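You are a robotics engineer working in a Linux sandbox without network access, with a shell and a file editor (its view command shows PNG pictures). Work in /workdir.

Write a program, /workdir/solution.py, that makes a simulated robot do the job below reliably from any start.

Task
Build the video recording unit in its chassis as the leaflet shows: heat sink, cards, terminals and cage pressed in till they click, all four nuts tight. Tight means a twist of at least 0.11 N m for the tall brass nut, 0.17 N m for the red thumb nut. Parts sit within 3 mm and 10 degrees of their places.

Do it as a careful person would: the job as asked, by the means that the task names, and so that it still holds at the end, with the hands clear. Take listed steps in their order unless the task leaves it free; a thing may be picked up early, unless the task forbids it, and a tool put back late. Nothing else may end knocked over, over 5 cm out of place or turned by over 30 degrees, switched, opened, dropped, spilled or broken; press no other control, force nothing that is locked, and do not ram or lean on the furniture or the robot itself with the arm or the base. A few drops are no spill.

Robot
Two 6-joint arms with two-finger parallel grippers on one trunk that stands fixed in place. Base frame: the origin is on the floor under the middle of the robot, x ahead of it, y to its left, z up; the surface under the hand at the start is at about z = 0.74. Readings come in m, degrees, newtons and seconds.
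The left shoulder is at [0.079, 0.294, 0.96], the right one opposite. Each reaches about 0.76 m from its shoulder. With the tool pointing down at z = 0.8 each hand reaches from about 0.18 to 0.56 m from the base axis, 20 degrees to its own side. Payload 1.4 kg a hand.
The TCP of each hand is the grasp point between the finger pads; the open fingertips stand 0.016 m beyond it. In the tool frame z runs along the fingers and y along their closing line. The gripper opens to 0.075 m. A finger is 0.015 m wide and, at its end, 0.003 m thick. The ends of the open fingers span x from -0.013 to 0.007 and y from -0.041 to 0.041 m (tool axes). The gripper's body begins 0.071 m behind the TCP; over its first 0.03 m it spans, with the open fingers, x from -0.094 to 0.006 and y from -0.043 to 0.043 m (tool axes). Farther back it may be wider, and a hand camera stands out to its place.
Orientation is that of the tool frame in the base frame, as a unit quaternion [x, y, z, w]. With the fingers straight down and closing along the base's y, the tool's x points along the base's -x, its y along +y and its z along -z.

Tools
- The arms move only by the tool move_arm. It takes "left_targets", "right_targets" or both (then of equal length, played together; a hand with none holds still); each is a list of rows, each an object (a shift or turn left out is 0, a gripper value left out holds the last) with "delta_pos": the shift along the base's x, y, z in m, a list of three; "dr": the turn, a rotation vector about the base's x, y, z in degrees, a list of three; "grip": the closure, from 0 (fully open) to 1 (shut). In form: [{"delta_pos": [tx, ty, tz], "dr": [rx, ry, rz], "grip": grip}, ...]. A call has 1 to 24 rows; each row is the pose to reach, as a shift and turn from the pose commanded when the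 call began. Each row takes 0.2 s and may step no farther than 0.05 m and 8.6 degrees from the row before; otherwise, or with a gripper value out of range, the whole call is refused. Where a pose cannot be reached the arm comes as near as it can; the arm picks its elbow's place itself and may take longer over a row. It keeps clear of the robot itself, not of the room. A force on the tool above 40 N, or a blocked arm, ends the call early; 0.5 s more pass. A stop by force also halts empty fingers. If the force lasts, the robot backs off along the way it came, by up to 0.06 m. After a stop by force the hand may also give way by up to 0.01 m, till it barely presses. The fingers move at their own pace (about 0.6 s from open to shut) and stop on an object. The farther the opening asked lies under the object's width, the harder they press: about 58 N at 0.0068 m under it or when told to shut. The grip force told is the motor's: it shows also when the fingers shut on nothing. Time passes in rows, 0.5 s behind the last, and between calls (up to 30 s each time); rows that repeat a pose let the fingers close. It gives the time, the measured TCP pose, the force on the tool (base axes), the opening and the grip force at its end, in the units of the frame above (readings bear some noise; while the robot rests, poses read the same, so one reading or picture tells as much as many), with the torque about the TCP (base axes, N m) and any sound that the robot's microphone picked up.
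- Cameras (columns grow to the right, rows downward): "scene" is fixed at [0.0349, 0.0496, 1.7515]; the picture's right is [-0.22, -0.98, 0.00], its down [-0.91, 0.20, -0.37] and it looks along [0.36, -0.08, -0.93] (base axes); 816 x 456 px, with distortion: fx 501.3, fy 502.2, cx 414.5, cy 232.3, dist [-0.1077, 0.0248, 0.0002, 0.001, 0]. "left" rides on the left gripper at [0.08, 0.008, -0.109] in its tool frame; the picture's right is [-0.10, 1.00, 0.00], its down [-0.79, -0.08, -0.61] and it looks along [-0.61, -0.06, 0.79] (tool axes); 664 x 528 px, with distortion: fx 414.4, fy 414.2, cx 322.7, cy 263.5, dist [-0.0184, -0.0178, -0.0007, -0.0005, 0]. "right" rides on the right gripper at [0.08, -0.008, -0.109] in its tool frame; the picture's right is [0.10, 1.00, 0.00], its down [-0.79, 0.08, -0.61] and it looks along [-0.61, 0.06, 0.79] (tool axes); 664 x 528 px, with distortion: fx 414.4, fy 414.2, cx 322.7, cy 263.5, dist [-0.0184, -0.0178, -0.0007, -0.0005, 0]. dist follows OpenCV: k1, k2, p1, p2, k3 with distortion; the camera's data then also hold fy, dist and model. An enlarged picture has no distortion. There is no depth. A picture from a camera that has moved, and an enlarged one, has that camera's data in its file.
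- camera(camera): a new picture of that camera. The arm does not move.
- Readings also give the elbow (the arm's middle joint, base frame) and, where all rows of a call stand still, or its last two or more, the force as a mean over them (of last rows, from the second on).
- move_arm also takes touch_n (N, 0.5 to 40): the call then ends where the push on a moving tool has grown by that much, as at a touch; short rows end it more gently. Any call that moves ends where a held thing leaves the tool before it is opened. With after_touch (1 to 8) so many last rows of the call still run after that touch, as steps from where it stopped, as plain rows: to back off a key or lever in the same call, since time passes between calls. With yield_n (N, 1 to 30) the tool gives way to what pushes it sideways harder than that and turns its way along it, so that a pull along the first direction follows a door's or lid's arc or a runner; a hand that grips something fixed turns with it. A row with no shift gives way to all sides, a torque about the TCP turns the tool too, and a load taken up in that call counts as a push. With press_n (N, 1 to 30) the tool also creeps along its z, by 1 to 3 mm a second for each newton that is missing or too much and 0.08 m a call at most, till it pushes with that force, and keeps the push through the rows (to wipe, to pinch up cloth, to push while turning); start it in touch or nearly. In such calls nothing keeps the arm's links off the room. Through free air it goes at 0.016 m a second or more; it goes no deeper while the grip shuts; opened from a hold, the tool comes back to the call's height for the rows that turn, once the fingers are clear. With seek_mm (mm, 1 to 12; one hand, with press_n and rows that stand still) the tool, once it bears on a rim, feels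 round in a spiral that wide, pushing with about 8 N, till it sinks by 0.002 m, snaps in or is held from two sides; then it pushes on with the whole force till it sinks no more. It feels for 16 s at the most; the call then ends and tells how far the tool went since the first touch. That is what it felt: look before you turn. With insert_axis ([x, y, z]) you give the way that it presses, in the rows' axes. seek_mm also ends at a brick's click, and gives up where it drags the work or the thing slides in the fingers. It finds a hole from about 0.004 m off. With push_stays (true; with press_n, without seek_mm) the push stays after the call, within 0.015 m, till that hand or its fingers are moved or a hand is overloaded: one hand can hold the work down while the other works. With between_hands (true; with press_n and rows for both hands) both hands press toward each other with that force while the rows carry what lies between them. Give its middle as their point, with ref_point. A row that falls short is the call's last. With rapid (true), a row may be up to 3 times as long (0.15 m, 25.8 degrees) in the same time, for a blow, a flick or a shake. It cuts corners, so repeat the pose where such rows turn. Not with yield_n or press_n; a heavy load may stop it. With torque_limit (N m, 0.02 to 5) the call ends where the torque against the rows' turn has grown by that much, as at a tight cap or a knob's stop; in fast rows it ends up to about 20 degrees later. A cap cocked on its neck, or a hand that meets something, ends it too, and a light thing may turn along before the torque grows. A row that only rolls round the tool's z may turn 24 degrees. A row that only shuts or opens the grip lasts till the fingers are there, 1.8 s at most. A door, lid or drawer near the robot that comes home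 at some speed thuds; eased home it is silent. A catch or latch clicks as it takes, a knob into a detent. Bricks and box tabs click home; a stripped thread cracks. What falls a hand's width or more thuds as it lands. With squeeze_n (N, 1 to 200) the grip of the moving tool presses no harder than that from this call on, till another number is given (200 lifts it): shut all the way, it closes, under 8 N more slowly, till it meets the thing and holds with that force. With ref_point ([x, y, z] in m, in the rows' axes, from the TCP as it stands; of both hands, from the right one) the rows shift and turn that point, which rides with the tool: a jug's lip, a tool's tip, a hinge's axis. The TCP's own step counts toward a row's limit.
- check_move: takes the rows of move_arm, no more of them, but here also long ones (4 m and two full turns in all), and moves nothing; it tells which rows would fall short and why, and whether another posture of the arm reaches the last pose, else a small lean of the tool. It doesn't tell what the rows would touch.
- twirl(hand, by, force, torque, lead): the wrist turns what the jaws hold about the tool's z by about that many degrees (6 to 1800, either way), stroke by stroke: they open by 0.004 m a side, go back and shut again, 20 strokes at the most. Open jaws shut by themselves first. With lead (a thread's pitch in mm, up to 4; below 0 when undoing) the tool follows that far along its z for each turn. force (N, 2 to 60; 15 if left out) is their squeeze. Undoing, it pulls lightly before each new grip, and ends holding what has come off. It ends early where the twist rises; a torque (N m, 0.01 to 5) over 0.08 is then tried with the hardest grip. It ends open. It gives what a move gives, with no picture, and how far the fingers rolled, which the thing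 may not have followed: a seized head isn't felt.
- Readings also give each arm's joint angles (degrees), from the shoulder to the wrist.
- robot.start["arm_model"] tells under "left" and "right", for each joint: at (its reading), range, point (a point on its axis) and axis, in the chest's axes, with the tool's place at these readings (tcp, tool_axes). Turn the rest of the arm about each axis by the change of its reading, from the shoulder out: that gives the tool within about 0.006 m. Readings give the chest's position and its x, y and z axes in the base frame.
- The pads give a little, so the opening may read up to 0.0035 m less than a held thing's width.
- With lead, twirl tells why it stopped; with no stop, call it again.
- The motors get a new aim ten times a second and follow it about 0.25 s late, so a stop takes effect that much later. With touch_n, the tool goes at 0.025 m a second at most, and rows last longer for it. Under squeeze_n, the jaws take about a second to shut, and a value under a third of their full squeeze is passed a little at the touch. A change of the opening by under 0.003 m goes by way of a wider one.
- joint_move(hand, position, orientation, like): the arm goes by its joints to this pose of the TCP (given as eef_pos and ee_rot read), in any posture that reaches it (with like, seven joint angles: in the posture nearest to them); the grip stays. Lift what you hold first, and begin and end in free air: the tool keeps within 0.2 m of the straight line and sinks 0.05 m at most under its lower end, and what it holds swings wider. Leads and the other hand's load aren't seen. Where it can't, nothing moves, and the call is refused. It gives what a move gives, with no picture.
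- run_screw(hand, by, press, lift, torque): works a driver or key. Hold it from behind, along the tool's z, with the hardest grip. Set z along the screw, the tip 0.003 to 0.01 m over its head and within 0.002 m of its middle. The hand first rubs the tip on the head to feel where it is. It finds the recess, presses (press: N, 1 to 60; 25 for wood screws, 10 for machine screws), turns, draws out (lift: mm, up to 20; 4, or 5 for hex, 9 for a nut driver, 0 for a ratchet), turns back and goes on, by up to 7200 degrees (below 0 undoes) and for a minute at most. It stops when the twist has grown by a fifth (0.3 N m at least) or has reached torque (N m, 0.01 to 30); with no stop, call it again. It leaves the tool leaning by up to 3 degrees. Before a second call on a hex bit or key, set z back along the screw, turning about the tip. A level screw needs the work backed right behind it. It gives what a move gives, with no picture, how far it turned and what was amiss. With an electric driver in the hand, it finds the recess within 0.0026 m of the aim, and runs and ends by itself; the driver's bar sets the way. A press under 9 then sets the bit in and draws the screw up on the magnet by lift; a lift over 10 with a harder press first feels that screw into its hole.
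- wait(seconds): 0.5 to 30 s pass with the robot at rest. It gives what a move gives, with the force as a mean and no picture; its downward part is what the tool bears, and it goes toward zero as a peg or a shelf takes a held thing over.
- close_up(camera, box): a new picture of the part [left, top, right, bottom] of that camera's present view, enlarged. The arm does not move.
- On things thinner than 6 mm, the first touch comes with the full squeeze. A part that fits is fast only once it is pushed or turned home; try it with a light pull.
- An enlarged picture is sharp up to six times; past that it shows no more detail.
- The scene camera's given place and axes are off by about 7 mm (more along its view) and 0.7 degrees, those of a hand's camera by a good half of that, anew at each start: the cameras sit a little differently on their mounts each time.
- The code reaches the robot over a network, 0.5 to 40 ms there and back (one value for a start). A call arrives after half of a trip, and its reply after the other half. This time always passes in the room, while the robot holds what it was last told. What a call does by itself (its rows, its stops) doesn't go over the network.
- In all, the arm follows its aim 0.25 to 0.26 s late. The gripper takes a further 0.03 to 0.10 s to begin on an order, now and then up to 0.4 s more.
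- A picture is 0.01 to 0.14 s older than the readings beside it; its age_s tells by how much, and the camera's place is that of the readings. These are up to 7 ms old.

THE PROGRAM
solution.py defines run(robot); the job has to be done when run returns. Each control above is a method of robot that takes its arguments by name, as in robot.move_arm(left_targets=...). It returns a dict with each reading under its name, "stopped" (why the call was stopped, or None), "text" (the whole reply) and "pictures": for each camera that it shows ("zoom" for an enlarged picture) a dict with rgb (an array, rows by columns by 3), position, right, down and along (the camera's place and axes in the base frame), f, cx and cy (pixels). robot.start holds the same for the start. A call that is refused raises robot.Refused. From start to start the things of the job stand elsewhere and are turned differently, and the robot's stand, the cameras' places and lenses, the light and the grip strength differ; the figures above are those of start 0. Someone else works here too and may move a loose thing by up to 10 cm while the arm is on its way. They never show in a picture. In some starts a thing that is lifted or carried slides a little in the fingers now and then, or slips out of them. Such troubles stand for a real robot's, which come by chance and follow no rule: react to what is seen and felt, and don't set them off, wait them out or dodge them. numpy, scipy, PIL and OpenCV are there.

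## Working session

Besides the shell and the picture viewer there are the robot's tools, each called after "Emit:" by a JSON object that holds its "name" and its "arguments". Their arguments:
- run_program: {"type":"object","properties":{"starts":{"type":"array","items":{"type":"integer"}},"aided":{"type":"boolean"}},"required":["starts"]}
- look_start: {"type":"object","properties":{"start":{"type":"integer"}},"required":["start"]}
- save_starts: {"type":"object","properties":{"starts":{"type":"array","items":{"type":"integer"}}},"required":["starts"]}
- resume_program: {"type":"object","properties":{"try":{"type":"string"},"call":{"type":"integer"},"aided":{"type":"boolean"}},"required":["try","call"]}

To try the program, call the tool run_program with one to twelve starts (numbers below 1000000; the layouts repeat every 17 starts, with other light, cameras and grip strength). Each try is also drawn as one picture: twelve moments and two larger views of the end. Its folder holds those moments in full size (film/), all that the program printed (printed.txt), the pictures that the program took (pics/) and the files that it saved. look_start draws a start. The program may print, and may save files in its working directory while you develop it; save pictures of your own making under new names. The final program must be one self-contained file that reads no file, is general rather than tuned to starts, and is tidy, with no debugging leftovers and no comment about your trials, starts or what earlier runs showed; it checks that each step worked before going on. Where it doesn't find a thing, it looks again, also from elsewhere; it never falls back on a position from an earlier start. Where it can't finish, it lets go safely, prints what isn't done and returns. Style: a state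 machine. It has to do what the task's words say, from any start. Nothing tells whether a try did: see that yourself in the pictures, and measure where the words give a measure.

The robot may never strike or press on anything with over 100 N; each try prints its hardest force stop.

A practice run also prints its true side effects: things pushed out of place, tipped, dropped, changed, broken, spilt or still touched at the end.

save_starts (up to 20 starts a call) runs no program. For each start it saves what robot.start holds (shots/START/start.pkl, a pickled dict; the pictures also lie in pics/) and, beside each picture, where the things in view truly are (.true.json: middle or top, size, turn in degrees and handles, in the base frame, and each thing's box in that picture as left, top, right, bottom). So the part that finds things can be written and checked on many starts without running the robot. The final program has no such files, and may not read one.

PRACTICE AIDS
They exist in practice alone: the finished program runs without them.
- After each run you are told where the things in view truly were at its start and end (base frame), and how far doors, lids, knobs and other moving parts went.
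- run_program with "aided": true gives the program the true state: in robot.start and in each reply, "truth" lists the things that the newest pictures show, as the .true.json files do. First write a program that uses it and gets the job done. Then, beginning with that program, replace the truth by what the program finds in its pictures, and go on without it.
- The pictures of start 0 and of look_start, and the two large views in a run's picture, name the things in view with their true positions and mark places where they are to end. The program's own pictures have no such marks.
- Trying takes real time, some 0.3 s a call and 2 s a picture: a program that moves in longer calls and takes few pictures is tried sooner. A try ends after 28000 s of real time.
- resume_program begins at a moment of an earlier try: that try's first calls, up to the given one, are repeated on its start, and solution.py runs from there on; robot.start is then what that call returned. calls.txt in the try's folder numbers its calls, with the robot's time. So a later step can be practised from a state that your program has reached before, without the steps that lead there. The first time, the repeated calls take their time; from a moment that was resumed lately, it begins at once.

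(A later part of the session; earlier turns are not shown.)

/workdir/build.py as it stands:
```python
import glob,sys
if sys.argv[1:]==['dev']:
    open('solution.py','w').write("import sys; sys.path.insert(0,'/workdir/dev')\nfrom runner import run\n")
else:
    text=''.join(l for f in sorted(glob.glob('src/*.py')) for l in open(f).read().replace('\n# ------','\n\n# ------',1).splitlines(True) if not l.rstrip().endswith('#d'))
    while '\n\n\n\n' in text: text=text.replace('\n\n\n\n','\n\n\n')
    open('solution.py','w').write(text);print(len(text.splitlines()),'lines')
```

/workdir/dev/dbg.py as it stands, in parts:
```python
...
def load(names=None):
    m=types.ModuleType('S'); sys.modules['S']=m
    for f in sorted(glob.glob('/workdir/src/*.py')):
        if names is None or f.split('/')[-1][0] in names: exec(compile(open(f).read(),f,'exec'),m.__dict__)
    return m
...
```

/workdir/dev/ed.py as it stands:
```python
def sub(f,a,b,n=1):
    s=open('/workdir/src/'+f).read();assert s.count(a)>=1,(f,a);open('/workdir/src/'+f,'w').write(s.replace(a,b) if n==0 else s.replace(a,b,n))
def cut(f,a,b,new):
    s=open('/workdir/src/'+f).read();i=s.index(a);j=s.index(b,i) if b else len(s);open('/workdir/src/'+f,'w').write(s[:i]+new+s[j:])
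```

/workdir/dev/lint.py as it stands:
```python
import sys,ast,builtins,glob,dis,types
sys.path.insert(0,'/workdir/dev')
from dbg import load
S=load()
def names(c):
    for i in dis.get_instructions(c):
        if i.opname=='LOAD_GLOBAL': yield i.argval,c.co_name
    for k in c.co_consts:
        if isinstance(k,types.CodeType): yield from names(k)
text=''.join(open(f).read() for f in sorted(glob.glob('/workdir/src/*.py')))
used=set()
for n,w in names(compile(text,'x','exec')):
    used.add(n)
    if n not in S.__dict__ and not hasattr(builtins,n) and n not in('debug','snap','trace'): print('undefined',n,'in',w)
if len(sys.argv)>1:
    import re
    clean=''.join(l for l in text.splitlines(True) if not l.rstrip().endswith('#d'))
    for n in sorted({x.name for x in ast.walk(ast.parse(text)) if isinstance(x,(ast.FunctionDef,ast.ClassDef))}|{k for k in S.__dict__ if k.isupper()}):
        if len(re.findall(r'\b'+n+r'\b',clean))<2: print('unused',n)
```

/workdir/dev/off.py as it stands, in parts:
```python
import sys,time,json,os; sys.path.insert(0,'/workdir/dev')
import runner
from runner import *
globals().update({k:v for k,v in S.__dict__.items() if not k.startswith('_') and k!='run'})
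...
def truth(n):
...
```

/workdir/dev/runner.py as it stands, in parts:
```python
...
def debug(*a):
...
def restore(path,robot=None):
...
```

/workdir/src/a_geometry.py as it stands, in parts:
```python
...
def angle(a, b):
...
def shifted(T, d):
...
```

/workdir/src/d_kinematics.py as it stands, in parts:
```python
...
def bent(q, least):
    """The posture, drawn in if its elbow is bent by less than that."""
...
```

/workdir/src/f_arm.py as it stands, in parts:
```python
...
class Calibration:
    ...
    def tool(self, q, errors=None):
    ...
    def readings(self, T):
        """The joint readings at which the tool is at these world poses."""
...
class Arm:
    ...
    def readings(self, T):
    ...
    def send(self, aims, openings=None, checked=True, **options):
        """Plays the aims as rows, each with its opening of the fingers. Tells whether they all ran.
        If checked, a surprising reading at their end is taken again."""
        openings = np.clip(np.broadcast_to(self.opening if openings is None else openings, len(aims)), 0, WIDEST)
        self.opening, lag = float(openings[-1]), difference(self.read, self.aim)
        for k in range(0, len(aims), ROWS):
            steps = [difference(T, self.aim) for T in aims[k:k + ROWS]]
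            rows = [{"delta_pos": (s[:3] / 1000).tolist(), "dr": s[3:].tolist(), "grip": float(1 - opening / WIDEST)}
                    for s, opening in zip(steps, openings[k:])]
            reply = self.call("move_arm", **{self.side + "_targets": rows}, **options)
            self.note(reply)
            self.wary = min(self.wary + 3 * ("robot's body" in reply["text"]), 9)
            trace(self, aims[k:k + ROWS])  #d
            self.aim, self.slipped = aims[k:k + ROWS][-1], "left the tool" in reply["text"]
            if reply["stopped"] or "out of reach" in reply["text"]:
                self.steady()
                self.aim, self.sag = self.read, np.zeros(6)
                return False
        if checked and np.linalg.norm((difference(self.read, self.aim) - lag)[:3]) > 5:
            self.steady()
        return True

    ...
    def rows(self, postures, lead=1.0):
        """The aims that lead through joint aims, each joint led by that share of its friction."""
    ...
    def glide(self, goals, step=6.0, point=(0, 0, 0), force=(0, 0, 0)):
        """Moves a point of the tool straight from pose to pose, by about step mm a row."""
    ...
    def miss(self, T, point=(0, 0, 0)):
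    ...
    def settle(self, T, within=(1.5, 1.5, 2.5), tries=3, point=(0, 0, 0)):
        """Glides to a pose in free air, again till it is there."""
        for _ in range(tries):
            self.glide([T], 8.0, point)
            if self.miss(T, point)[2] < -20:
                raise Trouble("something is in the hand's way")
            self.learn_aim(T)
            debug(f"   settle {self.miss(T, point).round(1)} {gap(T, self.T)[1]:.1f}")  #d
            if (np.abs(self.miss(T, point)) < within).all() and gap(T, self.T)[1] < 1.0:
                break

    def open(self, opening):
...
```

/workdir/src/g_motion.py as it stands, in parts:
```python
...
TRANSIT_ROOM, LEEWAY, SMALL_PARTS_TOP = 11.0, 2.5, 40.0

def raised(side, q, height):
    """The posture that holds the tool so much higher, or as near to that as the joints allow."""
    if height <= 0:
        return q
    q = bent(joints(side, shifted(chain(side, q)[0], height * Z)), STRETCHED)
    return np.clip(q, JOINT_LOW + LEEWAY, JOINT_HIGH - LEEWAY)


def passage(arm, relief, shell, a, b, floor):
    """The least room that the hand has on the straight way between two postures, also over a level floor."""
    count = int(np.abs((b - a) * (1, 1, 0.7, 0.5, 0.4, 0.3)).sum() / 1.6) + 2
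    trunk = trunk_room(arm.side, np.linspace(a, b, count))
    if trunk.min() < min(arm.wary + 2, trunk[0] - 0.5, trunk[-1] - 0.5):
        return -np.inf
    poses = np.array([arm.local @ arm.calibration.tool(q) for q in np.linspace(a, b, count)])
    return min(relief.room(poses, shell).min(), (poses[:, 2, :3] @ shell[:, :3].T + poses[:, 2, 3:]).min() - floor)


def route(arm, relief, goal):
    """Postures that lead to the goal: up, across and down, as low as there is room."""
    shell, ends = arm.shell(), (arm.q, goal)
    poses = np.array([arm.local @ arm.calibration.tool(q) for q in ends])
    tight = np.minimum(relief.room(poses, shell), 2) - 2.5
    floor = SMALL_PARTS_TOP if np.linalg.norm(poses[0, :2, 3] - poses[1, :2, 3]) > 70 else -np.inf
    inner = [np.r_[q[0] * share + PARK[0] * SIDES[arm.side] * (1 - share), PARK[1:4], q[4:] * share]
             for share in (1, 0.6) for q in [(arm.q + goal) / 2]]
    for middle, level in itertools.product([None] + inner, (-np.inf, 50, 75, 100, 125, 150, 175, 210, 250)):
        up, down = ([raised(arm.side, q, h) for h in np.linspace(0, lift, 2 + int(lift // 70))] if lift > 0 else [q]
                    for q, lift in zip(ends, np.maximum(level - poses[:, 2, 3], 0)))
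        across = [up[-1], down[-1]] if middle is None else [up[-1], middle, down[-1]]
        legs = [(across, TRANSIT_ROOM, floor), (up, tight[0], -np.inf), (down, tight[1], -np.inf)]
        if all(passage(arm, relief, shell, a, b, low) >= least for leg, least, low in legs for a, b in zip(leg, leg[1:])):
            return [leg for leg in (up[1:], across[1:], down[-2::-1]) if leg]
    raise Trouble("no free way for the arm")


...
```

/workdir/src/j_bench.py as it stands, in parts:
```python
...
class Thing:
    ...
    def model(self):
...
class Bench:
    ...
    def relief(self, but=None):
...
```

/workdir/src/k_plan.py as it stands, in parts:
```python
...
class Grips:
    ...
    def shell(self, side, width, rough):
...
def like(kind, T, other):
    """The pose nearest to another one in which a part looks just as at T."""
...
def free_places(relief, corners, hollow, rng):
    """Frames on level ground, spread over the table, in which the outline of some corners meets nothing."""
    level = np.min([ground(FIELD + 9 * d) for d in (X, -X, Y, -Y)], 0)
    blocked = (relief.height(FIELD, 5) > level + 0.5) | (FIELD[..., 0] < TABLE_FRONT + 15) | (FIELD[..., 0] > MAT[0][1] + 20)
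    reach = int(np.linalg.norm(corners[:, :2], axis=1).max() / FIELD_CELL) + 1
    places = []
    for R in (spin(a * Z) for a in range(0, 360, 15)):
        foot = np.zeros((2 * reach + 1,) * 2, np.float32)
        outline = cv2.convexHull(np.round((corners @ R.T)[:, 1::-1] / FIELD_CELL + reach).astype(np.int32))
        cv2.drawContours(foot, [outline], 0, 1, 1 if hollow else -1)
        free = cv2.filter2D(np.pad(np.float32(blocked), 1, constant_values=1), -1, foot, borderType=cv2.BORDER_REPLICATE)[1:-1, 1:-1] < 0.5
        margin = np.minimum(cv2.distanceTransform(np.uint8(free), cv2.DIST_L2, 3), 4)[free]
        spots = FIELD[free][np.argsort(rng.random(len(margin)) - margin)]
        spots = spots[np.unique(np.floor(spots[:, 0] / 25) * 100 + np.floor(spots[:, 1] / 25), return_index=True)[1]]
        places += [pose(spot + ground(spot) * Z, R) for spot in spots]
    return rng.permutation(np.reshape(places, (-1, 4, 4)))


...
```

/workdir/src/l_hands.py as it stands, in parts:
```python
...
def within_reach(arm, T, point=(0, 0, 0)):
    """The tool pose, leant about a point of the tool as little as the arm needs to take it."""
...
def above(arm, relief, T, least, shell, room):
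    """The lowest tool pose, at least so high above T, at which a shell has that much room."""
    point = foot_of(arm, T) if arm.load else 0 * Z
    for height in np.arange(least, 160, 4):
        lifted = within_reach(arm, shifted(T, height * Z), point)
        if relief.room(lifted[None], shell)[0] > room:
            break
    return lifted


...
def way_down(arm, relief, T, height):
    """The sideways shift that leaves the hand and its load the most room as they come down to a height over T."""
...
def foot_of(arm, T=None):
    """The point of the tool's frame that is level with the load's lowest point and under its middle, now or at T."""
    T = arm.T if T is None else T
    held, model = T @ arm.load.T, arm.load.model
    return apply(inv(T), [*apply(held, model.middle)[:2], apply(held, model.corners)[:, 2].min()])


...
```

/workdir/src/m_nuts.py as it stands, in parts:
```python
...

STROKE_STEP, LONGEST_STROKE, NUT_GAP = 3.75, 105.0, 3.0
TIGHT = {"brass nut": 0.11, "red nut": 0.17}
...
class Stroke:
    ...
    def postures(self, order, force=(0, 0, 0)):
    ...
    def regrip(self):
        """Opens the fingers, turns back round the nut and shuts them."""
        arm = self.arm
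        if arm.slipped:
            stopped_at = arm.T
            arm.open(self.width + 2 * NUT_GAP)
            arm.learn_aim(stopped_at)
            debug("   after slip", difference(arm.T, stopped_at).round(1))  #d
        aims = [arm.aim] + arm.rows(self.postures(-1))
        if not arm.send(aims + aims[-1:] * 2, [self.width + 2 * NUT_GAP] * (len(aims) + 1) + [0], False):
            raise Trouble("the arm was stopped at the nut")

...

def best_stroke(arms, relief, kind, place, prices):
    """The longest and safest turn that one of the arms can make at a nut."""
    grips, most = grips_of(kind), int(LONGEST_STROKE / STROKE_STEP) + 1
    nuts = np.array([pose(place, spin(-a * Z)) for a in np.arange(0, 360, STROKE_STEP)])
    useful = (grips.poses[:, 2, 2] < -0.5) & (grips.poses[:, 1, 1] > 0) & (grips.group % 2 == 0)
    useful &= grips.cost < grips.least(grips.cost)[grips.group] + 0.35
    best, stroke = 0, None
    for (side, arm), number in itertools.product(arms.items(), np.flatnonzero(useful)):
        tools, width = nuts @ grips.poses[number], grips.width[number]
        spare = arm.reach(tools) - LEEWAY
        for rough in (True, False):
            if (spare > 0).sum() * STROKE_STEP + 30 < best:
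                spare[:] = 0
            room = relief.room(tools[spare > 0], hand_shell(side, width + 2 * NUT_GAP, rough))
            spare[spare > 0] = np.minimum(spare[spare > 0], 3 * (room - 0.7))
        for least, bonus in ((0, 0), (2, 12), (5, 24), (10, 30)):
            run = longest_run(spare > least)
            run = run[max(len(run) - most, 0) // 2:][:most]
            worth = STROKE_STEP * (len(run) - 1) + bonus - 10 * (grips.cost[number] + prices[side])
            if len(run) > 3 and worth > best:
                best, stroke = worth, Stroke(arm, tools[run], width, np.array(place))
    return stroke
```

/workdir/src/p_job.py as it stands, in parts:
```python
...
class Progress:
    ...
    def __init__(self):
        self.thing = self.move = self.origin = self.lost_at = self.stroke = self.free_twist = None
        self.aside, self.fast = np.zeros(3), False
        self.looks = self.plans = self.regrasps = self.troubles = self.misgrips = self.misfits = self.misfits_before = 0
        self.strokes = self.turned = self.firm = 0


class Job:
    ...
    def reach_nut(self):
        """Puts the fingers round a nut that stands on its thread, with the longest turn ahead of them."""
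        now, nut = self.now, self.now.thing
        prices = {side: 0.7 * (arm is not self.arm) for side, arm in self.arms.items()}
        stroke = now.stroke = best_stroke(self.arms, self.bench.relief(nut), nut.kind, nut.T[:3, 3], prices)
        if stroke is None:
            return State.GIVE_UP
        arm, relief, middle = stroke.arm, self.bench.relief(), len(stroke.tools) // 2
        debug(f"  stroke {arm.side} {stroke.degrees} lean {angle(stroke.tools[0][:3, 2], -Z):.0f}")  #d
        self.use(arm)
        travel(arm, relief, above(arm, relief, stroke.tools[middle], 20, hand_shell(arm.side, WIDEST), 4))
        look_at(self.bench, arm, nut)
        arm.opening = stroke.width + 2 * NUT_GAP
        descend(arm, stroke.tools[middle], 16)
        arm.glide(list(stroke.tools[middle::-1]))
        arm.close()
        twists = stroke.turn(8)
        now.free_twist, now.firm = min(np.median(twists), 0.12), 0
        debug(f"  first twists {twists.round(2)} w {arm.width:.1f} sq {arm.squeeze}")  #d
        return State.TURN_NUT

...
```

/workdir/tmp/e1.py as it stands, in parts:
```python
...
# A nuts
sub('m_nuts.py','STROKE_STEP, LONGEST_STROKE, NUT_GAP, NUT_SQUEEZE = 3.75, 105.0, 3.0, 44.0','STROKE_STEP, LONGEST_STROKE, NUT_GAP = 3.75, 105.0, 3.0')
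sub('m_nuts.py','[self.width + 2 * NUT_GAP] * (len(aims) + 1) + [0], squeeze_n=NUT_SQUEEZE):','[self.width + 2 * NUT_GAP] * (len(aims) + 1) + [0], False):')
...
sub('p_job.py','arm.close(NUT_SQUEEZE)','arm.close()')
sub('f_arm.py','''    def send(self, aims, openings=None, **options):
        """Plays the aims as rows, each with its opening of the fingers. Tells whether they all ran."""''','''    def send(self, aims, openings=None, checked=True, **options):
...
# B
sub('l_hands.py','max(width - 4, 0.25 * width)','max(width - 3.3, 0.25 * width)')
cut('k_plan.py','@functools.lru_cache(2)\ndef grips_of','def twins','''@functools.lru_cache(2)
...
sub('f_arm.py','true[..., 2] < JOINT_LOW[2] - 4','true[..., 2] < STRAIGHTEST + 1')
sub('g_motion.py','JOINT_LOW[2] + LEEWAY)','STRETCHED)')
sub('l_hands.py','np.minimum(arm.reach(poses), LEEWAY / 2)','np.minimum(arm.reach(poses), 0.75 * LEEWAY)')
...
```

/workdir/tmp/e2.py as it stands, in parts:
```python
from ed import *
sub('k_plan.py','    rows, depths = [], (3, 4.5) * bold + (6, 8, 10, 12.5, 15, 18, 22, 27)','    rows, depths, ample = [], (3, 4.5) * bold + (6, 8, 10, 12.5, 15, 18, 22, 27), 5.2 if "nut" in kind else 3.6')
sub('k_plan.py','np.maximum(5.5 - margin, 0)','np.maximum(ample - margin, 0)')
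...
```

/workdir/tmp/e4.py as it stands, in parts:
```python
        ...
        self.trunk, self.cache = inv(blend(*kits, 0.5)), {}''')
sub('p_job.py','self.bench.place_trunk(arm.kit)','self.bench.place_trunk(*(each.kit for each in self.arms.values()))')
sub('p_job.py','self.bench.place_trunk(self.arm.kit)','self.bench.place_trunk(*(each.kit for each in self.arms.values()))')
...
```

View /workdir/tmp/a.png

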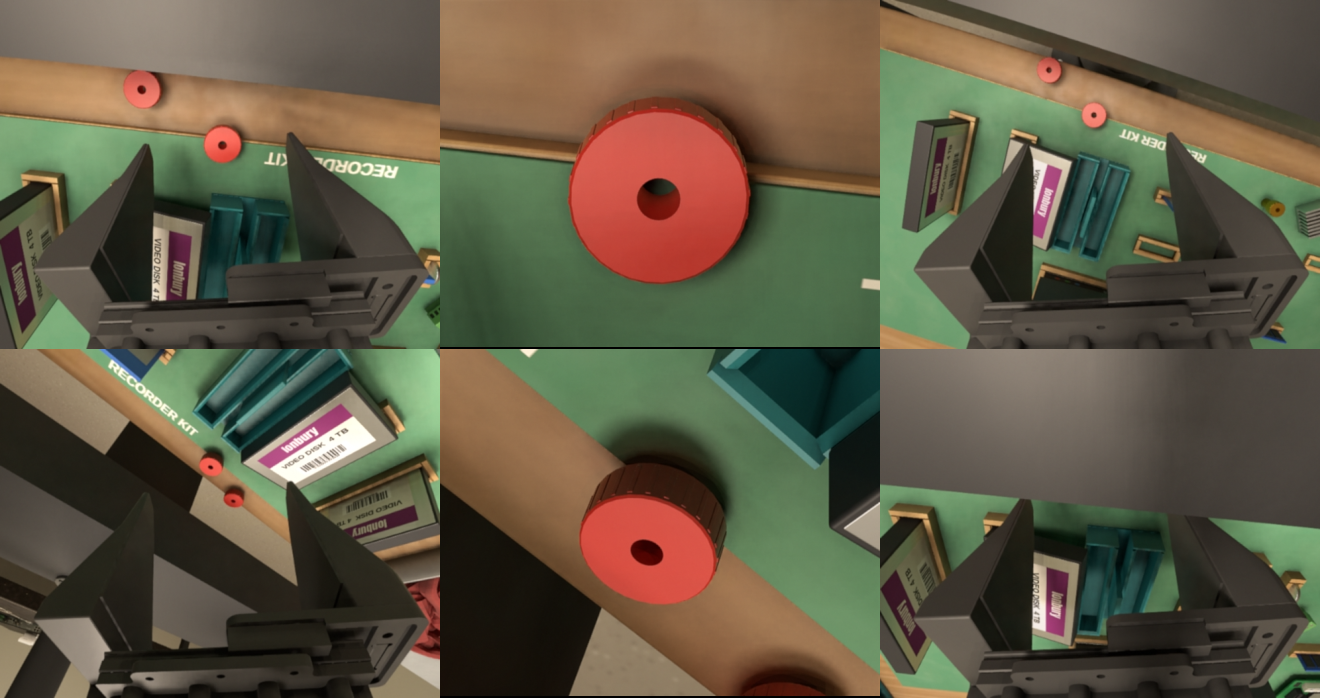

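```bash
cd /workdir && cp -r src tmp/src_bak5 && cat > tmp/p40.py <<'E'
from ed import *
sub('m_nuts.py','''        aims = [arm.aim] + arm.rows(self.postures(-1))
        if not arm.send(aims + aims[-1:] * 2, [self.width + 2 * NUT_GAP] * (len(aims) + 1) + [0], False):''',
'''        aims = arm.rows([arm.q, arm.q, *self.postures(-1)])
        if not arm.send(aims + aims[-1:] * 2, [arm.opening] + [self.width + 2 * NUT_GAP] * len(aims) + [0], False):''')
sub('m_nuts.py','"""Opens the fingers, turns back round the nut and shuts them."""','"""Stops pressing, opens the fingers, turns back round the nut and shuts them."""')
sub('m_nuts.py','''        spare = arm.reach(tools) - LEEWAY
''','''        elbow = arm.readings(tools)[:, 2]
        spare = np.minimum(arm.reach(tools) - LEEWAY, 3 * (ELBOW_STEP - np.abs(np.roll(elbow, 1) - np.roll(elbow, -1)) / 2))
''')
sub('m_nuts.py','STROKE_STEP, LONGEST_STROKE, NUT_GAP = 3.75, 105.0, 3.0','STROKE_STEP, ELBOW_STEP, LONGEST_STROKE, NUT_GAP = 3.75, 5.2, 105.0, 3.0')
sub('f_arm.py','''            self.glide([T], 8.0, point)
            if self.miss(T, point)[2] < -20:''','''            before = self.miss(T, point)[2]
            self.glide([T], 8.0, point)
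            if max(before, self.miss(T, point)[2]) < -20:''')
sub('f_arm.py','''self.aim, self.sag = self.read, np.zeros(6)
                return False''','''self.aim, self.sag = self.read, self.sag * (not reply["stopped"])
                return False''')
cut('g_motion.py','def raised(','def passage(','''def raised(arm, q, height, leaning):
    """The posture that holds the tool so much higher, or as near to that as the joints allow.
    If leaning is asked for, the tool leans rather than leaves the vertical line."""
    if height <= 0:
        return q
    T, margin = shifted(arm.local @ arm.calibration.tool(q), height * Z), LEEWAY + np.linalg.norm(arm.sag[:3]) / 5
    T = within_reach(arm, T, foot_of(arm, T)) if leaning else T
    return np.clip(bent(arm.readings(T), STRETCHED), JOINT_LOW + margin, JOINT_HIGH - margin)


''')
sub('g_motion.py','''    for middle, level in itertools.product([None] + inner, (-np.inf, 50, 75, 100, 125, 150, 175, 210, 250)):
        up, down = ([raised(arm.side, q, h) for h in np.linspace(0, lift, 2 + int(lift // 70))] if lift > 0 else [q]
''','''    levels = (-np.inf, 50, 75, 100, 125, 150, 175, 210, 250)
    for middle, leaning, level in itertools.product([None] + inner, (False, True), levels):
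        up, down = ([raised(arm, q, h, leaning) for h in np.linspace(0, lift, 2 + int(lift // 60))] if lift > 0 else [q]
''')
sub('l_hands.py','''    point = foot_of(arm, T) if arm.load else 0 * Z
    for height in np.arange(least, 160, 4):
        lifted = within_reach(arm, shifted(T, height * Z), point)''','''    for height in np.arange(least, 160, 4):
        lifted = within_reach(arm, shifted(T, height * Z), foot_of(arm, T))''')
sub('l_hands.py','''    """The point of the tool's frame that is level with the load's lowest point and under its middle, now or at T."""
''','''    """The point of the tool's frame that is level with the load's lowest point and under its middle, now or at T.
    Of an empty hand it is the TCP."""
    if arm.load is None:
        return np.zeros(3)
''')
sub('k_plan.py','''    reach = int(np.linalg.norm(corners[:, :2], axis=1).max() / FIELD_CELL) + 1
''','''    blocked = blocked + 1e4 * (relief.height(FIELD, 5) > 45)
    reach = int(np.linalg.norm(corners[:, :2], axis=1).max() / FIELD_CELL) + 1
''')
sub('k_plan.py','''        cv2.drawContours(foot, [outline], 0, 1, 1 if hollow else -1)
''','''        cv2.drawContours(foot, [outline], 0, 1e-4 if hollow else 1, -1)
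        cv2.drawContours(foot, [outline], 0, 1, 1)
''')
sub('k_plan.py','''in which the outline of some corners meets nothing."""''','''in which the outline of some corners meets nothing.
    A hollow part may stand over low things."""''')
E
PYTHONPATH=dev python tmp/p40.py && python build.py dev && python dev/lint.py; grep -n "raised(" src/*.py dev/*.py | head; cat dev/runner.py
```

```text
src/g_motion.py:8:def raised(arm, q, height, leaning):
src/g_motion.py:38:        up, down = ([raised(arm, q, h, leaning) for h in np.linspace(0, lift, 2 + int(lift // 60))] if lift > 0 else [q]
"""Runs the src modules with debugging output, state pickles and resume."""
from dbg import *
import os,time,io,json,traceback
S=load()
from data import KIND
CFG=json.load(open('/workdir/dev/cfg.json'))
class Spy:
    def __init__(s,r): s.r=r;s.start=r.start;s.Refused=r.Refused;s.n=0;s.pics=0;s.t=r.start.get('t',0);s.truth={};s.see(r.start)
    job=None
    def kit(s,j):
        k=S.inv(j.bench.trunk)[:3,3]-(560,-13,750);return np.r_[np.round(k[:2]/50)*50,0]+(560,-12.85,750)
    def see(s,x):
        s.t=x.get('t',s.t)
        if x.get('truth'): s.last_truth=x['truth']
    def __getattr__(s,k):
        def f(**kw):
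            s.n+=1;x=getattr(s.r,k)(**kw);s.see(x);s.pics+=k in('camera','close_up')
            odd=[l for l in x['text'].split('\n') if l.strip() and not l.startswith(('left_','right_','chest','t:','left joints allow','right joints allow','stops so far','heard'))]
            if k not in('camera','close_up') and odd: debug('  !!',k,odd[0][:150])
            s.last=x
            if x.get('truth') and k=='close_up' and s.job and s.job.todo and s.job.state.value in('align','lower','inspect','locate','approach','reach_nut'):
                j=s.job;T=[t for t in x['truth'] if KIND.get(t['name'])==j.todo[0].kind];f=[t for t in x['truth'] if t['name']=='dust filter']
                for t in T[:2]: debug('     true',np.round(1000*np.array(t['centre'])-s.kit(j),1).tolist(),'yaw',t['yaw'],'tilt',t['tilt'],np.round(1000*np.array(t['foot_top_z'])-750).tolist())
            return x
        return f
SPY=None;LOG=None;NS=[0]
def debug(*a):
    print('%4d %6.1f'%(SPY.n,SPY.t),*a,file=LOG,flush=True)
def snap(name,view,items,covers=()):
    NS[0]+=1;os.makedirs('snaps',exist_ok=True)
    im=draw(S,view,items,covers);cv2.putText(im,'%d %s'%(SPY.n,name),(4,24),0,.8,(255,255,255),2)
    Image.fromarray(im).save('snaps/%04d_%03d.jpg'%(SPY.n,NS[0]%1000),quality=82)
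    if CFG.get('keep'):
        v=dict(rgb=cv2.imencode('.jpg',view.rgb,[1,97])[1],f=view.f,centre=view.centre,T=view.T,name=name,items=[T for m,T in items],kinds=[next((k for k,x in S.MODELS.items() if x is m),None) for m,T in items])
        pickle.dump(v,open('snaps/%04d_%03d.pkl'%(SPY.n,NS[0]%1000),'wb'))
TRACE=[]
def trace(arm,aims): CFG.get('keep') and TRACE.append(dict(n=SPY.n,side=arm.side,aims=np.array([S.joints(arm.side,T) for T in aims]),q=arm.q,force=arm.force,moment=arm.moment,width=arm.width,told=SPY.last[arm.side+'_joint angles']))
S.print=lambda *a:None;S.debug=debug;S.snap=snap;S.trace=trace
class P(pickle.Pickler):
    def persistent_id(s,o): return 'robot' if o is SPY else None
def dump(job,path):
    c=None
    if job.bench: c,job.bench.cache=job.bench.cache,{}
    with open(path,'wb') as f: P(f).dump(job)
    if job.bench: job.bench.cache=c
def restore(path,robot=None):
    class U(pickle.Unpickler):
        def persistent_load(s,k): return robot
    return U(open(path,'rb')).load()
def run(robot):
    global SPY,LOG
    SPY=Spy(robot);LOG=open('debug.txt','w');os.makedirs('states',exist_ok=True);S.SPY=SPY
    if SPY.t>0:
        CFG.update(CFG.get('by',{}).get(os.getcwd().split('start')[-1],{}))
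        job=restore(CFG['resume'],SPY);SPY.n=int(os.path.basename(CFG['resume']).split('_')[0])
    else: job=S.Job(SPY)
    SPY.job=job
    if CFG.get('hook'): exec(open(CFG['hook']).read(),dict(S.__dict__,S=S,job=job,SPY=SPY,CFG=CFG))
    n=0
    skipped=[]
    while job.state is not S.State.DONE:
        if job.state.value in('next_step','plan','locate','reach_nut','search','recover','give_up'): dump(job,'states/%04d_%s.pkl'%(SPY.n,job.state.value))
        if CFG.get('until') and eval(CFG['until'],dict(S.__dict__,job=job,n=n,t=SPY.t)): break
        t0=time.process_time();st=job.state
        try: job.step()
        except Exception:
            debug('CRASH',traceback.format_exc());print(traceback.format_exc()[-400:])
            job.state=S.State.DONE if st in(S.State.GIVE_UP,S.State.FINISH) or not job.bench else S.State.GIVE_UP
        n+=1
        if st is S.State.GIVE_UP and job.state is S.State.FINISH and not job.arm.load and CFG.get('go_on',1) and job.todo[0].kind!='board':
            job.now.thing and setattr(job.now.thing,'seated',True);skipped.append(job.todo.pop(0).kind);job.state=S.State.NEXT_STEP
        if time.process_time()-t0>6: debug('  slow',st.value,'%.1f'%(time.process_time()-t0))
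    print('skipped',skipped,'left',[x.kind for x in job.todo]);debug('skipped',skipped,'left',[x.kind for x in job.todo])
    pickle.dump(TRACE,open('trace.pkl','wb'));dump(job,'end.pkl');debug('end',job.state.value,'pics',SPY.pics,'cpu %.0f'%time.process_time())
    print('calls',SPY.n,'t',SPY.t,'pics',SPY.pics)
```

```bash
cd /workdir && cat > tmp/r6.py <<'E'
import sys; sys.path.insert(0,'/workdir/dev')
from off import *
from builtins import print
for run,n in (('028_start52',99),('028_start53',325),('028_start20',123)):
    f=sorted(glob.glob(f'runs/{run}/states/{int(n):04d}*'))[0]
    job=restore(f);arm=job.arm;relief=job.bench.relief();move=job.now.move
    tool = like(arm.load.kind, move.end, move.end @ move.grip @ arm.load.T) @ inv(arm.load.T)
    aside = way_down(arm, relief, tool, job.depth + 20)
    G=above(arm, relief, shifted(tool, aside), job.depth + 10, arm.shell(), 4 + 0.06 * arm.load.model.radius)
    t0=time.time()
    try: print(run,[np.round(l).tolist() for l in route(arm,relief,bent(arm.readings(G), STRAIGHTEST))])
    except Trouble as e: print(run,e)
    print(time.time()-t0)
for f in sorted(glob.glob('runs/028*/states/*reach_nut.pkl')):
    job=restore(f);nut=job.now.thing;t0=time.time()
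    st=best_stroke(job.arms,job.bench.relief(nut),nut.kind,nut.T[:3,3],dict(left=0,right=0))
    q=st.arm.readings(st.tools)
    old=[l for l in open(f.split('/states')[0]+'/debug.txt') if l.split()[0]==str(int(f.split('/')[-1][:4])) and ' stroke ' in l]
    print(f[5:],nut.kind,nut.T[:2,3],st.arm.side,st.degrees,'lean %.0f'%angle(st.tools[0][:3,2],-Z),'elbow',q[[0,len(q)//2,-1],2].round(),'old',old[0].split()[3:] if old else '')
E
python tmp/r6.py
```

```text
028_start52 [[[4.0, 59.0, 22.0, 85.0, 16.0, 92.0], [4.0, 56.0, 19.0, 88.0, 16.0, 92.0], [4.0, 52.0, 19.0, 89.0, 16.0, 92.0]], [[34.0, 32.0, 49.0, 94.0, -16.0, -57.0]], [[34.0, 40.0, 47.0, 94.0, -16.0, -57.0], [34.0, 48.0, 45.0, 94.0, -16.0, -57.0], [34.0, 52.0, 47.0, 89.0, -16.0, -57.0]]]
0.5143213272094727
028_start53 [[[6.0, 62.0, 19.0, 81.0, 59.0, -83.0], [6.0, 58.0, 21.0, 81.0, 58.0, -83.0]], [[6.0, 58.0, 20.0, 80.0, 59.0, -83.0]], [[6.0, 59.0, 19.0, 81.0, 59.0, -83.0]]]
0.06738853454589844
028_start20 no free way for the arm
1.367114782333374
028_start17/states/0100_reach_nut.pkl brass nut [30. -5.] left 63.75 lean 36 elbow [34. 43. 27.] old ['left', '52.5', 'lean', '48']
028_start20/states/0357_reach_nut.pkl red nut [ 53.  -24.5] left 101.25 lean 18 elbow [42. 49. 42.] old ['left', '105.0', 'lean', '42']
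028_start25/states/0126_reach_nut.pkl brass nut [30. -5.] left 33.75 lean 48 elbow [55. 53. 45.] old ['left', '45.0', 'lean', '48']
028_start26/states/0161_reach_nut.pkl red nut [ 53.  -24.5] right 52.5 lean 48 elbow [39. 50. 41.] old ['right', '93.75', 'lean', '54']
028_start26/states/0219_reach_nut.pkl red nut [ 53.  -24.5] right 52.5 lean 48 elbow [38. 49. 40.] old ['right', '93.75', 'lean', '54']
028_start26/states/0260_reach_nut.pkl red nut [ 53.  -24.5] right 52.5 lean 48 elbow [40. 51. 42.] old ['right', '93.75', 'lean', '54']
028_start26/states/0292_reach_nut.pkl red nut [ 53.  -24.5] right 52.5 lean 48 elbow [40. 50. 41.] old ['right', '93.75', 'lean', '54']
028_start26/states/0320_reach_nut.pkl red nut [ 53.  -24.5] left 48.75 lean 48 elbow [36. 45. 35.] old ['right', '86.25', 'lean', '54']
028_start35/states/0197_reach_nut.pkl red nut [ 53.  -24.5] left 37.5 lean 48 elbow [28. 34. 27.] old ['left', '26.25', 'lean', '60']
028_start35/states/0250_reach_nut.pkl red nut [-53.  -24.5] left 97.5 lean 60 elbow [66. 91. 67.] old ['right', '105.0', 'lean', '54']
028_start36/states/0144_reach_nut.pkl brass nut [30. -5.] right 26.25 lean 42 elbow [59. 55. 48.] old ['right', '26.25', 'lean', '42']
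028_start36/states/0239_reach_nut.pkl brass nut [-24.  75.] right 93.75 lean 36 elbow [35. 57. 37.] old ['right', '93.75', 'lean', '48']
028_start41/states/0195_reach_nut.pkl red nut [ 53.  -24.5] left 45.0 lean 48 elbow [28. 37. 27.] old ['left', '45.0', 'lean', '48']
028_start41/states/0226_reach_nut.pkl red nut [ 53.  -24.5] left 45.0 lean 48 elbow [27. 37. 26.] old ['left', '45.0', 'lean', '48']
028_start41/states/0255_reach_nut.pkl red nut [ 53.  -24.5] left 45.0 lean 48 elbow [28. 37. 26.] old ['left', '45.0', 'lean', '48']
028_start41/states/0319_reach_nut.pkl red nut [-53.  -24.5] left 86.25 lean 42 elbow [54. 70. 52.] old ['left', '105.0', 'lean', '42']
028_start47/states/0189_reach_nut.pkl red nut [ 53.  -24.5] left 105.0 lean 24 elbow [36. 52. 38.] old ['left', '105.0', 'lean', '42']
028_start52/states/0193_reach_nut.pkl red nut [ 53.  -24.5] left 52.5 lean 60 elbow [49. 59. 48.] old ['left', '78.75', 'lean', '60']
028_start52/states/0251_reach_nut.pkl red nut [-53.  -24.5] left 90.0 lean 42 elbow [48. 66. 49.] old ['right', '105.0', 'lean', '54']
028_start53/states/0144_reach_nut.pkl brass nut [-24.  75.] right 93.75 lean 36 elbow [35. 57. 37.] old ['left', '101.25', 'lean', '48']
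028_start53/states/0205_reach_nut.pkl brass nut [30. -5.] right 26.25 lean 42 elbow [59. 55. 48.] old ['right', '26.25', 'lean', '42']
028_start53/states/0393_reach_nut.pkl red nut [ 53.  -24.5] right 60.0 lean 48 elbow [47. 58. 46.] old ['right', '82.5', 'lean', '48']
028_start58/states/0206_reach_nut.pkl red nut [ 53.  -24.5] left 33.75 lean 48 elbow [31. 37. 33.] old ['left', '33.75', 'lean', '48']
028_start58/states/0240_reach_nut.pkl red nut [ 53.  -24.5] left 33.75 lean 48 elbow [32. 38. 33.] old ['left', '33.75', 'lean', '48']
028_start58/states/0271_reach_nut.pkl red nut [ 53.  -24.5] left 37.5 lean 48 elbow [32. 38. 31.] old ['left', '37.5', 'lean', '48']
028_start58/states/0322_reach_nut.pkl red nut [ 53.  -24.5] left 33.75 lean 48 elbow [32. 37. 33.] old ['left', '33.75', 'lean', '48']
028_start58/states/0346_reach_nut.pkl red nut [ 53.  -24.5] left 37.5 lean 48 elbow [32. 38. 31.] old ['left', '37.5', 'lean', '48']
028_start58/states/0412_reach_nut.pkl red nut [ 53.  -24.5] left 33.75 lean 48 elbow [32. 37. 33.] old ['left', '33.75', 'lean', '48']
028_start58/states/0437_reach_nut.pkl red nut [ 53.  -24.5] left 37.5 lean 48 elbow [32. 38. 31.] old ['left', '37.5', 'lean', '48']
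```

```bash
cd /workdir && cat > tmp/p41.py <<'E'
from ed import *
sub('m_nuts.py','''        spare = np.minimum(arm.reach(tools) - LEEWAY, 3 * (ELBOW_STEP - np.abs(np.roll(elbow, 1) - np.roll(elbow, -1)) / 2))
''','''        spare = (arm.reach(tools) - LEEWAY) * (np.abs(np.roll(elbow, 1) - np.roll(elbow, -1)) < 2 * ELBOW_STEP)
''')
sub('m_nuts.py','3.75, 5.2, 105.0','3.75, 4.8, 105.0')
E
PYTHONPATH=dev python tmp/p41.py && python tmp/r6.py | tail -29 | cut -c5-; cat tmp/h8.py
```

```text
start17/states/0100_reach_nut.pkl brass nut [30. -5.] left 45.0 lean 48 elbow [66. 62. 44.] old ['left', '52.5', 'lean', '48']
start20/states/0357_reach_nut.pkl red nut [ 53.  -24.5] left 105.0 lean 42 elbow [68. 90. 71.] old ['left', '105.0', 'lean', '42']
start25/states/0126_reach_nut.pkl brass nut [30. -5.] left 37.5 lean 48 elbow [54. 53. 41.] old ['left', '45.0', 'lean', '48']
start26/states/0161_reach_nut.pkl red nut [ 53.  -24.5] right 63.75 lean 48 elbow [36. 50. 34.] old ['right', '93.75', 'lean', '54']
start26/states/0219_reach_nut.pkl red nut [ 53.  -24.5] right 63.75 lean 48 elbow [34. 49. 33.] old ['right', '93.75', 'lean', '54']
start26/states/0260_reach_nut.pkl red nut [ 53.  -24.5] right 63.75 lean 48 elbow [37. 51. 35.] old ['right', '93.75', 'lean', '54']
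start26/states/0292_reach_nut.pkl red nut [ 53.  -24.5] right 63.75 lean 48 elbow [36. 50. 34.] old ['right', '93.75', 'lean', '54']
start26/states/0320_reach_nut.pkl red nut [ 53.  -24.5] right 60.0 lean 48 elbow [31. 47. 33.] old ['right', '86.25', 'lean', '54']
start35/states/0197_reach_nut.pkl red nut [ 53.  -24.5] left 37.5 lean 48 elbow [28. 34. 27.] old ['left', '26.25', 'lean', '60']
start35/states/0250_reach_nut.pkl red nut [-53.  -24.5] left 97.5 lean 42 elbow [45. 69. 45.] old ['right', '105.0', 'lean', '54']
start36/states/0144_reach_nut.pkl brass nut [30. -5.] right 26.25 lean 42 elbow [59. 55. 48.] old ['right', '26.25', 'lean', '42']
start36/states/0239_reach_nut.pkl brass nut [-24.  75.] left 82.5 lean 48 elbow [47. 66. 46.] old ['right', '93.75', 'lean', '48']
start41/states/0195_reach_nut.pkl red nut [ 53.  -24.5] left 45.0 lean 48 elbow [28. 37. 27.] old ['left', '45.0', 'lean', '48']
start41/states/0226_reach_nut.pkl red nut [ 53.  -24.5] left 45.0 lean 48 elbow [27. 37. 26.] old ['left', '45.0', 'lean', '48']
start41/states/0255_reach_nut.pkl red nut [ 53.  -24.5] left 45.0 lean 48 elbow [28. 37. 26.] old ['left', '45.0', 'lean', '48']
start41/states/0319_reach_nut.pkl red nut [-53.  -24.5] left 101.25 lean 42 elbow [47. 70. 44.] old ['left', '105.0', 'lean', '42']
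start47/states/0189_reach_nut.pkl red nut [ 53.  -24.5] left 105.0 lean 42 elbow [62. 83. 59.] old ['left', '105.0', 'lean', '42']
start52/states/0193_reach_nut.pkl red nut [ 53.  -24.5] left 67.5 lean 60 elbow [43. 59. 41.] old ['left', '78.75', 'lean', '60']
start52/states/0251_reach_nut.pkl red nut [-53.  -24.5] left 105.0 lean 48 elbow [48. 75. 49.] old ['right', '105.0', 'lean', '54']
start53/states/0144_reach_nut.pkl brass nut [-24.  75.] left 82.5 lean 48 elbow [47. 67. 48.] old ['left', '101.25', 'lean', '48']
start53/states/0205_reach_nut.pkl brass nut [30. -5.] right 26.25 lean 42 elbow [59. 55. 48.] old ['right', '26.25', 'lean', '42']
start53/states/0393_reach_nut.pkl red nut [ 53.  -24.5] right 75.0 lean 48 elbow [39. 58. 38.] old ['right', '82.5', 'lean', '48']
start58/states/0206_reach_nut.pkl red nut [ 53.  -24.5] left 33.75 lean 48 elbow [31. 37. 33.] old ['left', '33.75', 'lean', '48']
start58/states/0240_reach_nut.pkl red nut [ 53.  -24.5] left 33.75 lean 48 elbow [32. 38. 33.] old ['left', '33.75', 'lean', '48']
start58/states/0271_reach_nut.pkl red nut [ 53.  -24.5] left 37.5 lean 48 elbow [32. 38. 31.] old ['left', '37.5', 'lean', '48']
start58/states/0322_reach_nut.pkl red nut [ 53.  -24.5] left 33.75 lean 48 elbow [32. 37. 33.] old ['left', '33.75', 'lean', '48']
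start58/states/0346_reach_nut.pkl red nut [ 53.  -24.5] left 37.5 lean 48 elbow [32. 38. 31.] old ['left', '37.5', 'lean', '48']
start58/states/0412_reach_nut.pkl red nut [ 53.  -24.5] left 33.75 lean 48 elbow [32. 37. 33.] old ['left', '33.75', 'lean', '48']
start58/states/0437_reach_nut.pkl red nut [ 53.  -24.5] left 37.5 lean 48 elbow [32. 38. 31.] old ['left', '37.5', 'lean', '48']
import os
me=os.getcwd().split('start')[-1]
old=S.Job.turn_nut
def turn_nut(self):
    s=old(self);now=self.now
    if now.strokes<2: return s
    now.thing.T=pose(self.seat.place+3.5*Z);now.stroke=None
    part_fingers(self.bench,self.arm,now.thing);withdraw(self.bench,self.arm)
    now.thing.seated=True;self.todo.pop(0)
    return State.NEXT_STEP
if me not in CFG.get('full',[]): S.Job.turn_nut=turn_nut
if me in CFG.get('steps',{}) and SPY.t==0: job.todo=[LEAFLET[k] for k in CFG['steps'][me]]
```

```bash
cd /workdir && cat > tmp/p42.py <<'E'
from ed import *
sub('m_nuts.py','''def best_stroke(arms, relief, kind, place, prices):
    """The longest and safest turn that one of the arms can make at a nut."""''','''def best_stroke(arms, relief, kind, place, prices, trim):
    """The longest and safest turn that one of the arms can make at a nut, less so many steps at each end."""''')
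sub('m_nuts.py','''            run = run[max(len(run) - most, 0) // 2:][:most]
''','''            count = min(max(len(run) - 2 * trim, 7), len(run), most)
            run = run[(len(run) - count) // 2:][:count]
''')
sub('p_job.py','nut.kind, nut.T[:3, 3], prices)\n','nut.kind, nut.T[:3, 3], prices, now.reaches)\n        now.reaches += 1\n')
sub('p_job.py','self.strokes = self.turned = self.firm = 0','self.reaches = self.strokes = self.turned = self.firm = 0')
E
PYTHONPATH=dev python tmp/p42.py && python build.py dev && python dev/lint.py; sed -i 's/dict(left=0,right=0))/dict(left=0,right=0),0)/' tmp/r6.py; python tmp/r6.py | tail -3; echo '{"keep":0,"until":"t>3300"}' > dev/cfg.json; rm -rf runs/02[0-5]*/pics runs/02[0-5]*/film; df -h /workdir | tail -1
```

```text
028_start58/states/0346_reach_nut.pkl red nut [ 53.  -24.5] left 37.5 lean 48 elbow [32. 38. 31.] old ['left', '37.5', 'lean', '48']
028_start58/states/0412_reach_nut.pkl red nut [ 53.  -24.5] left 33.75 lean 48 elbow [32. 37. 33.] old ['left', '33.75', 'lean', '48']
028_start58/states/0437_reach_nut.pkl red nut [ 53.  -24.5] left 37.5 lean 48 elbow [32. 38. 31.] old ['left', '37.5', 'lean', '48']
/dev/vda        252G  8.1G   74G  10% /
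```

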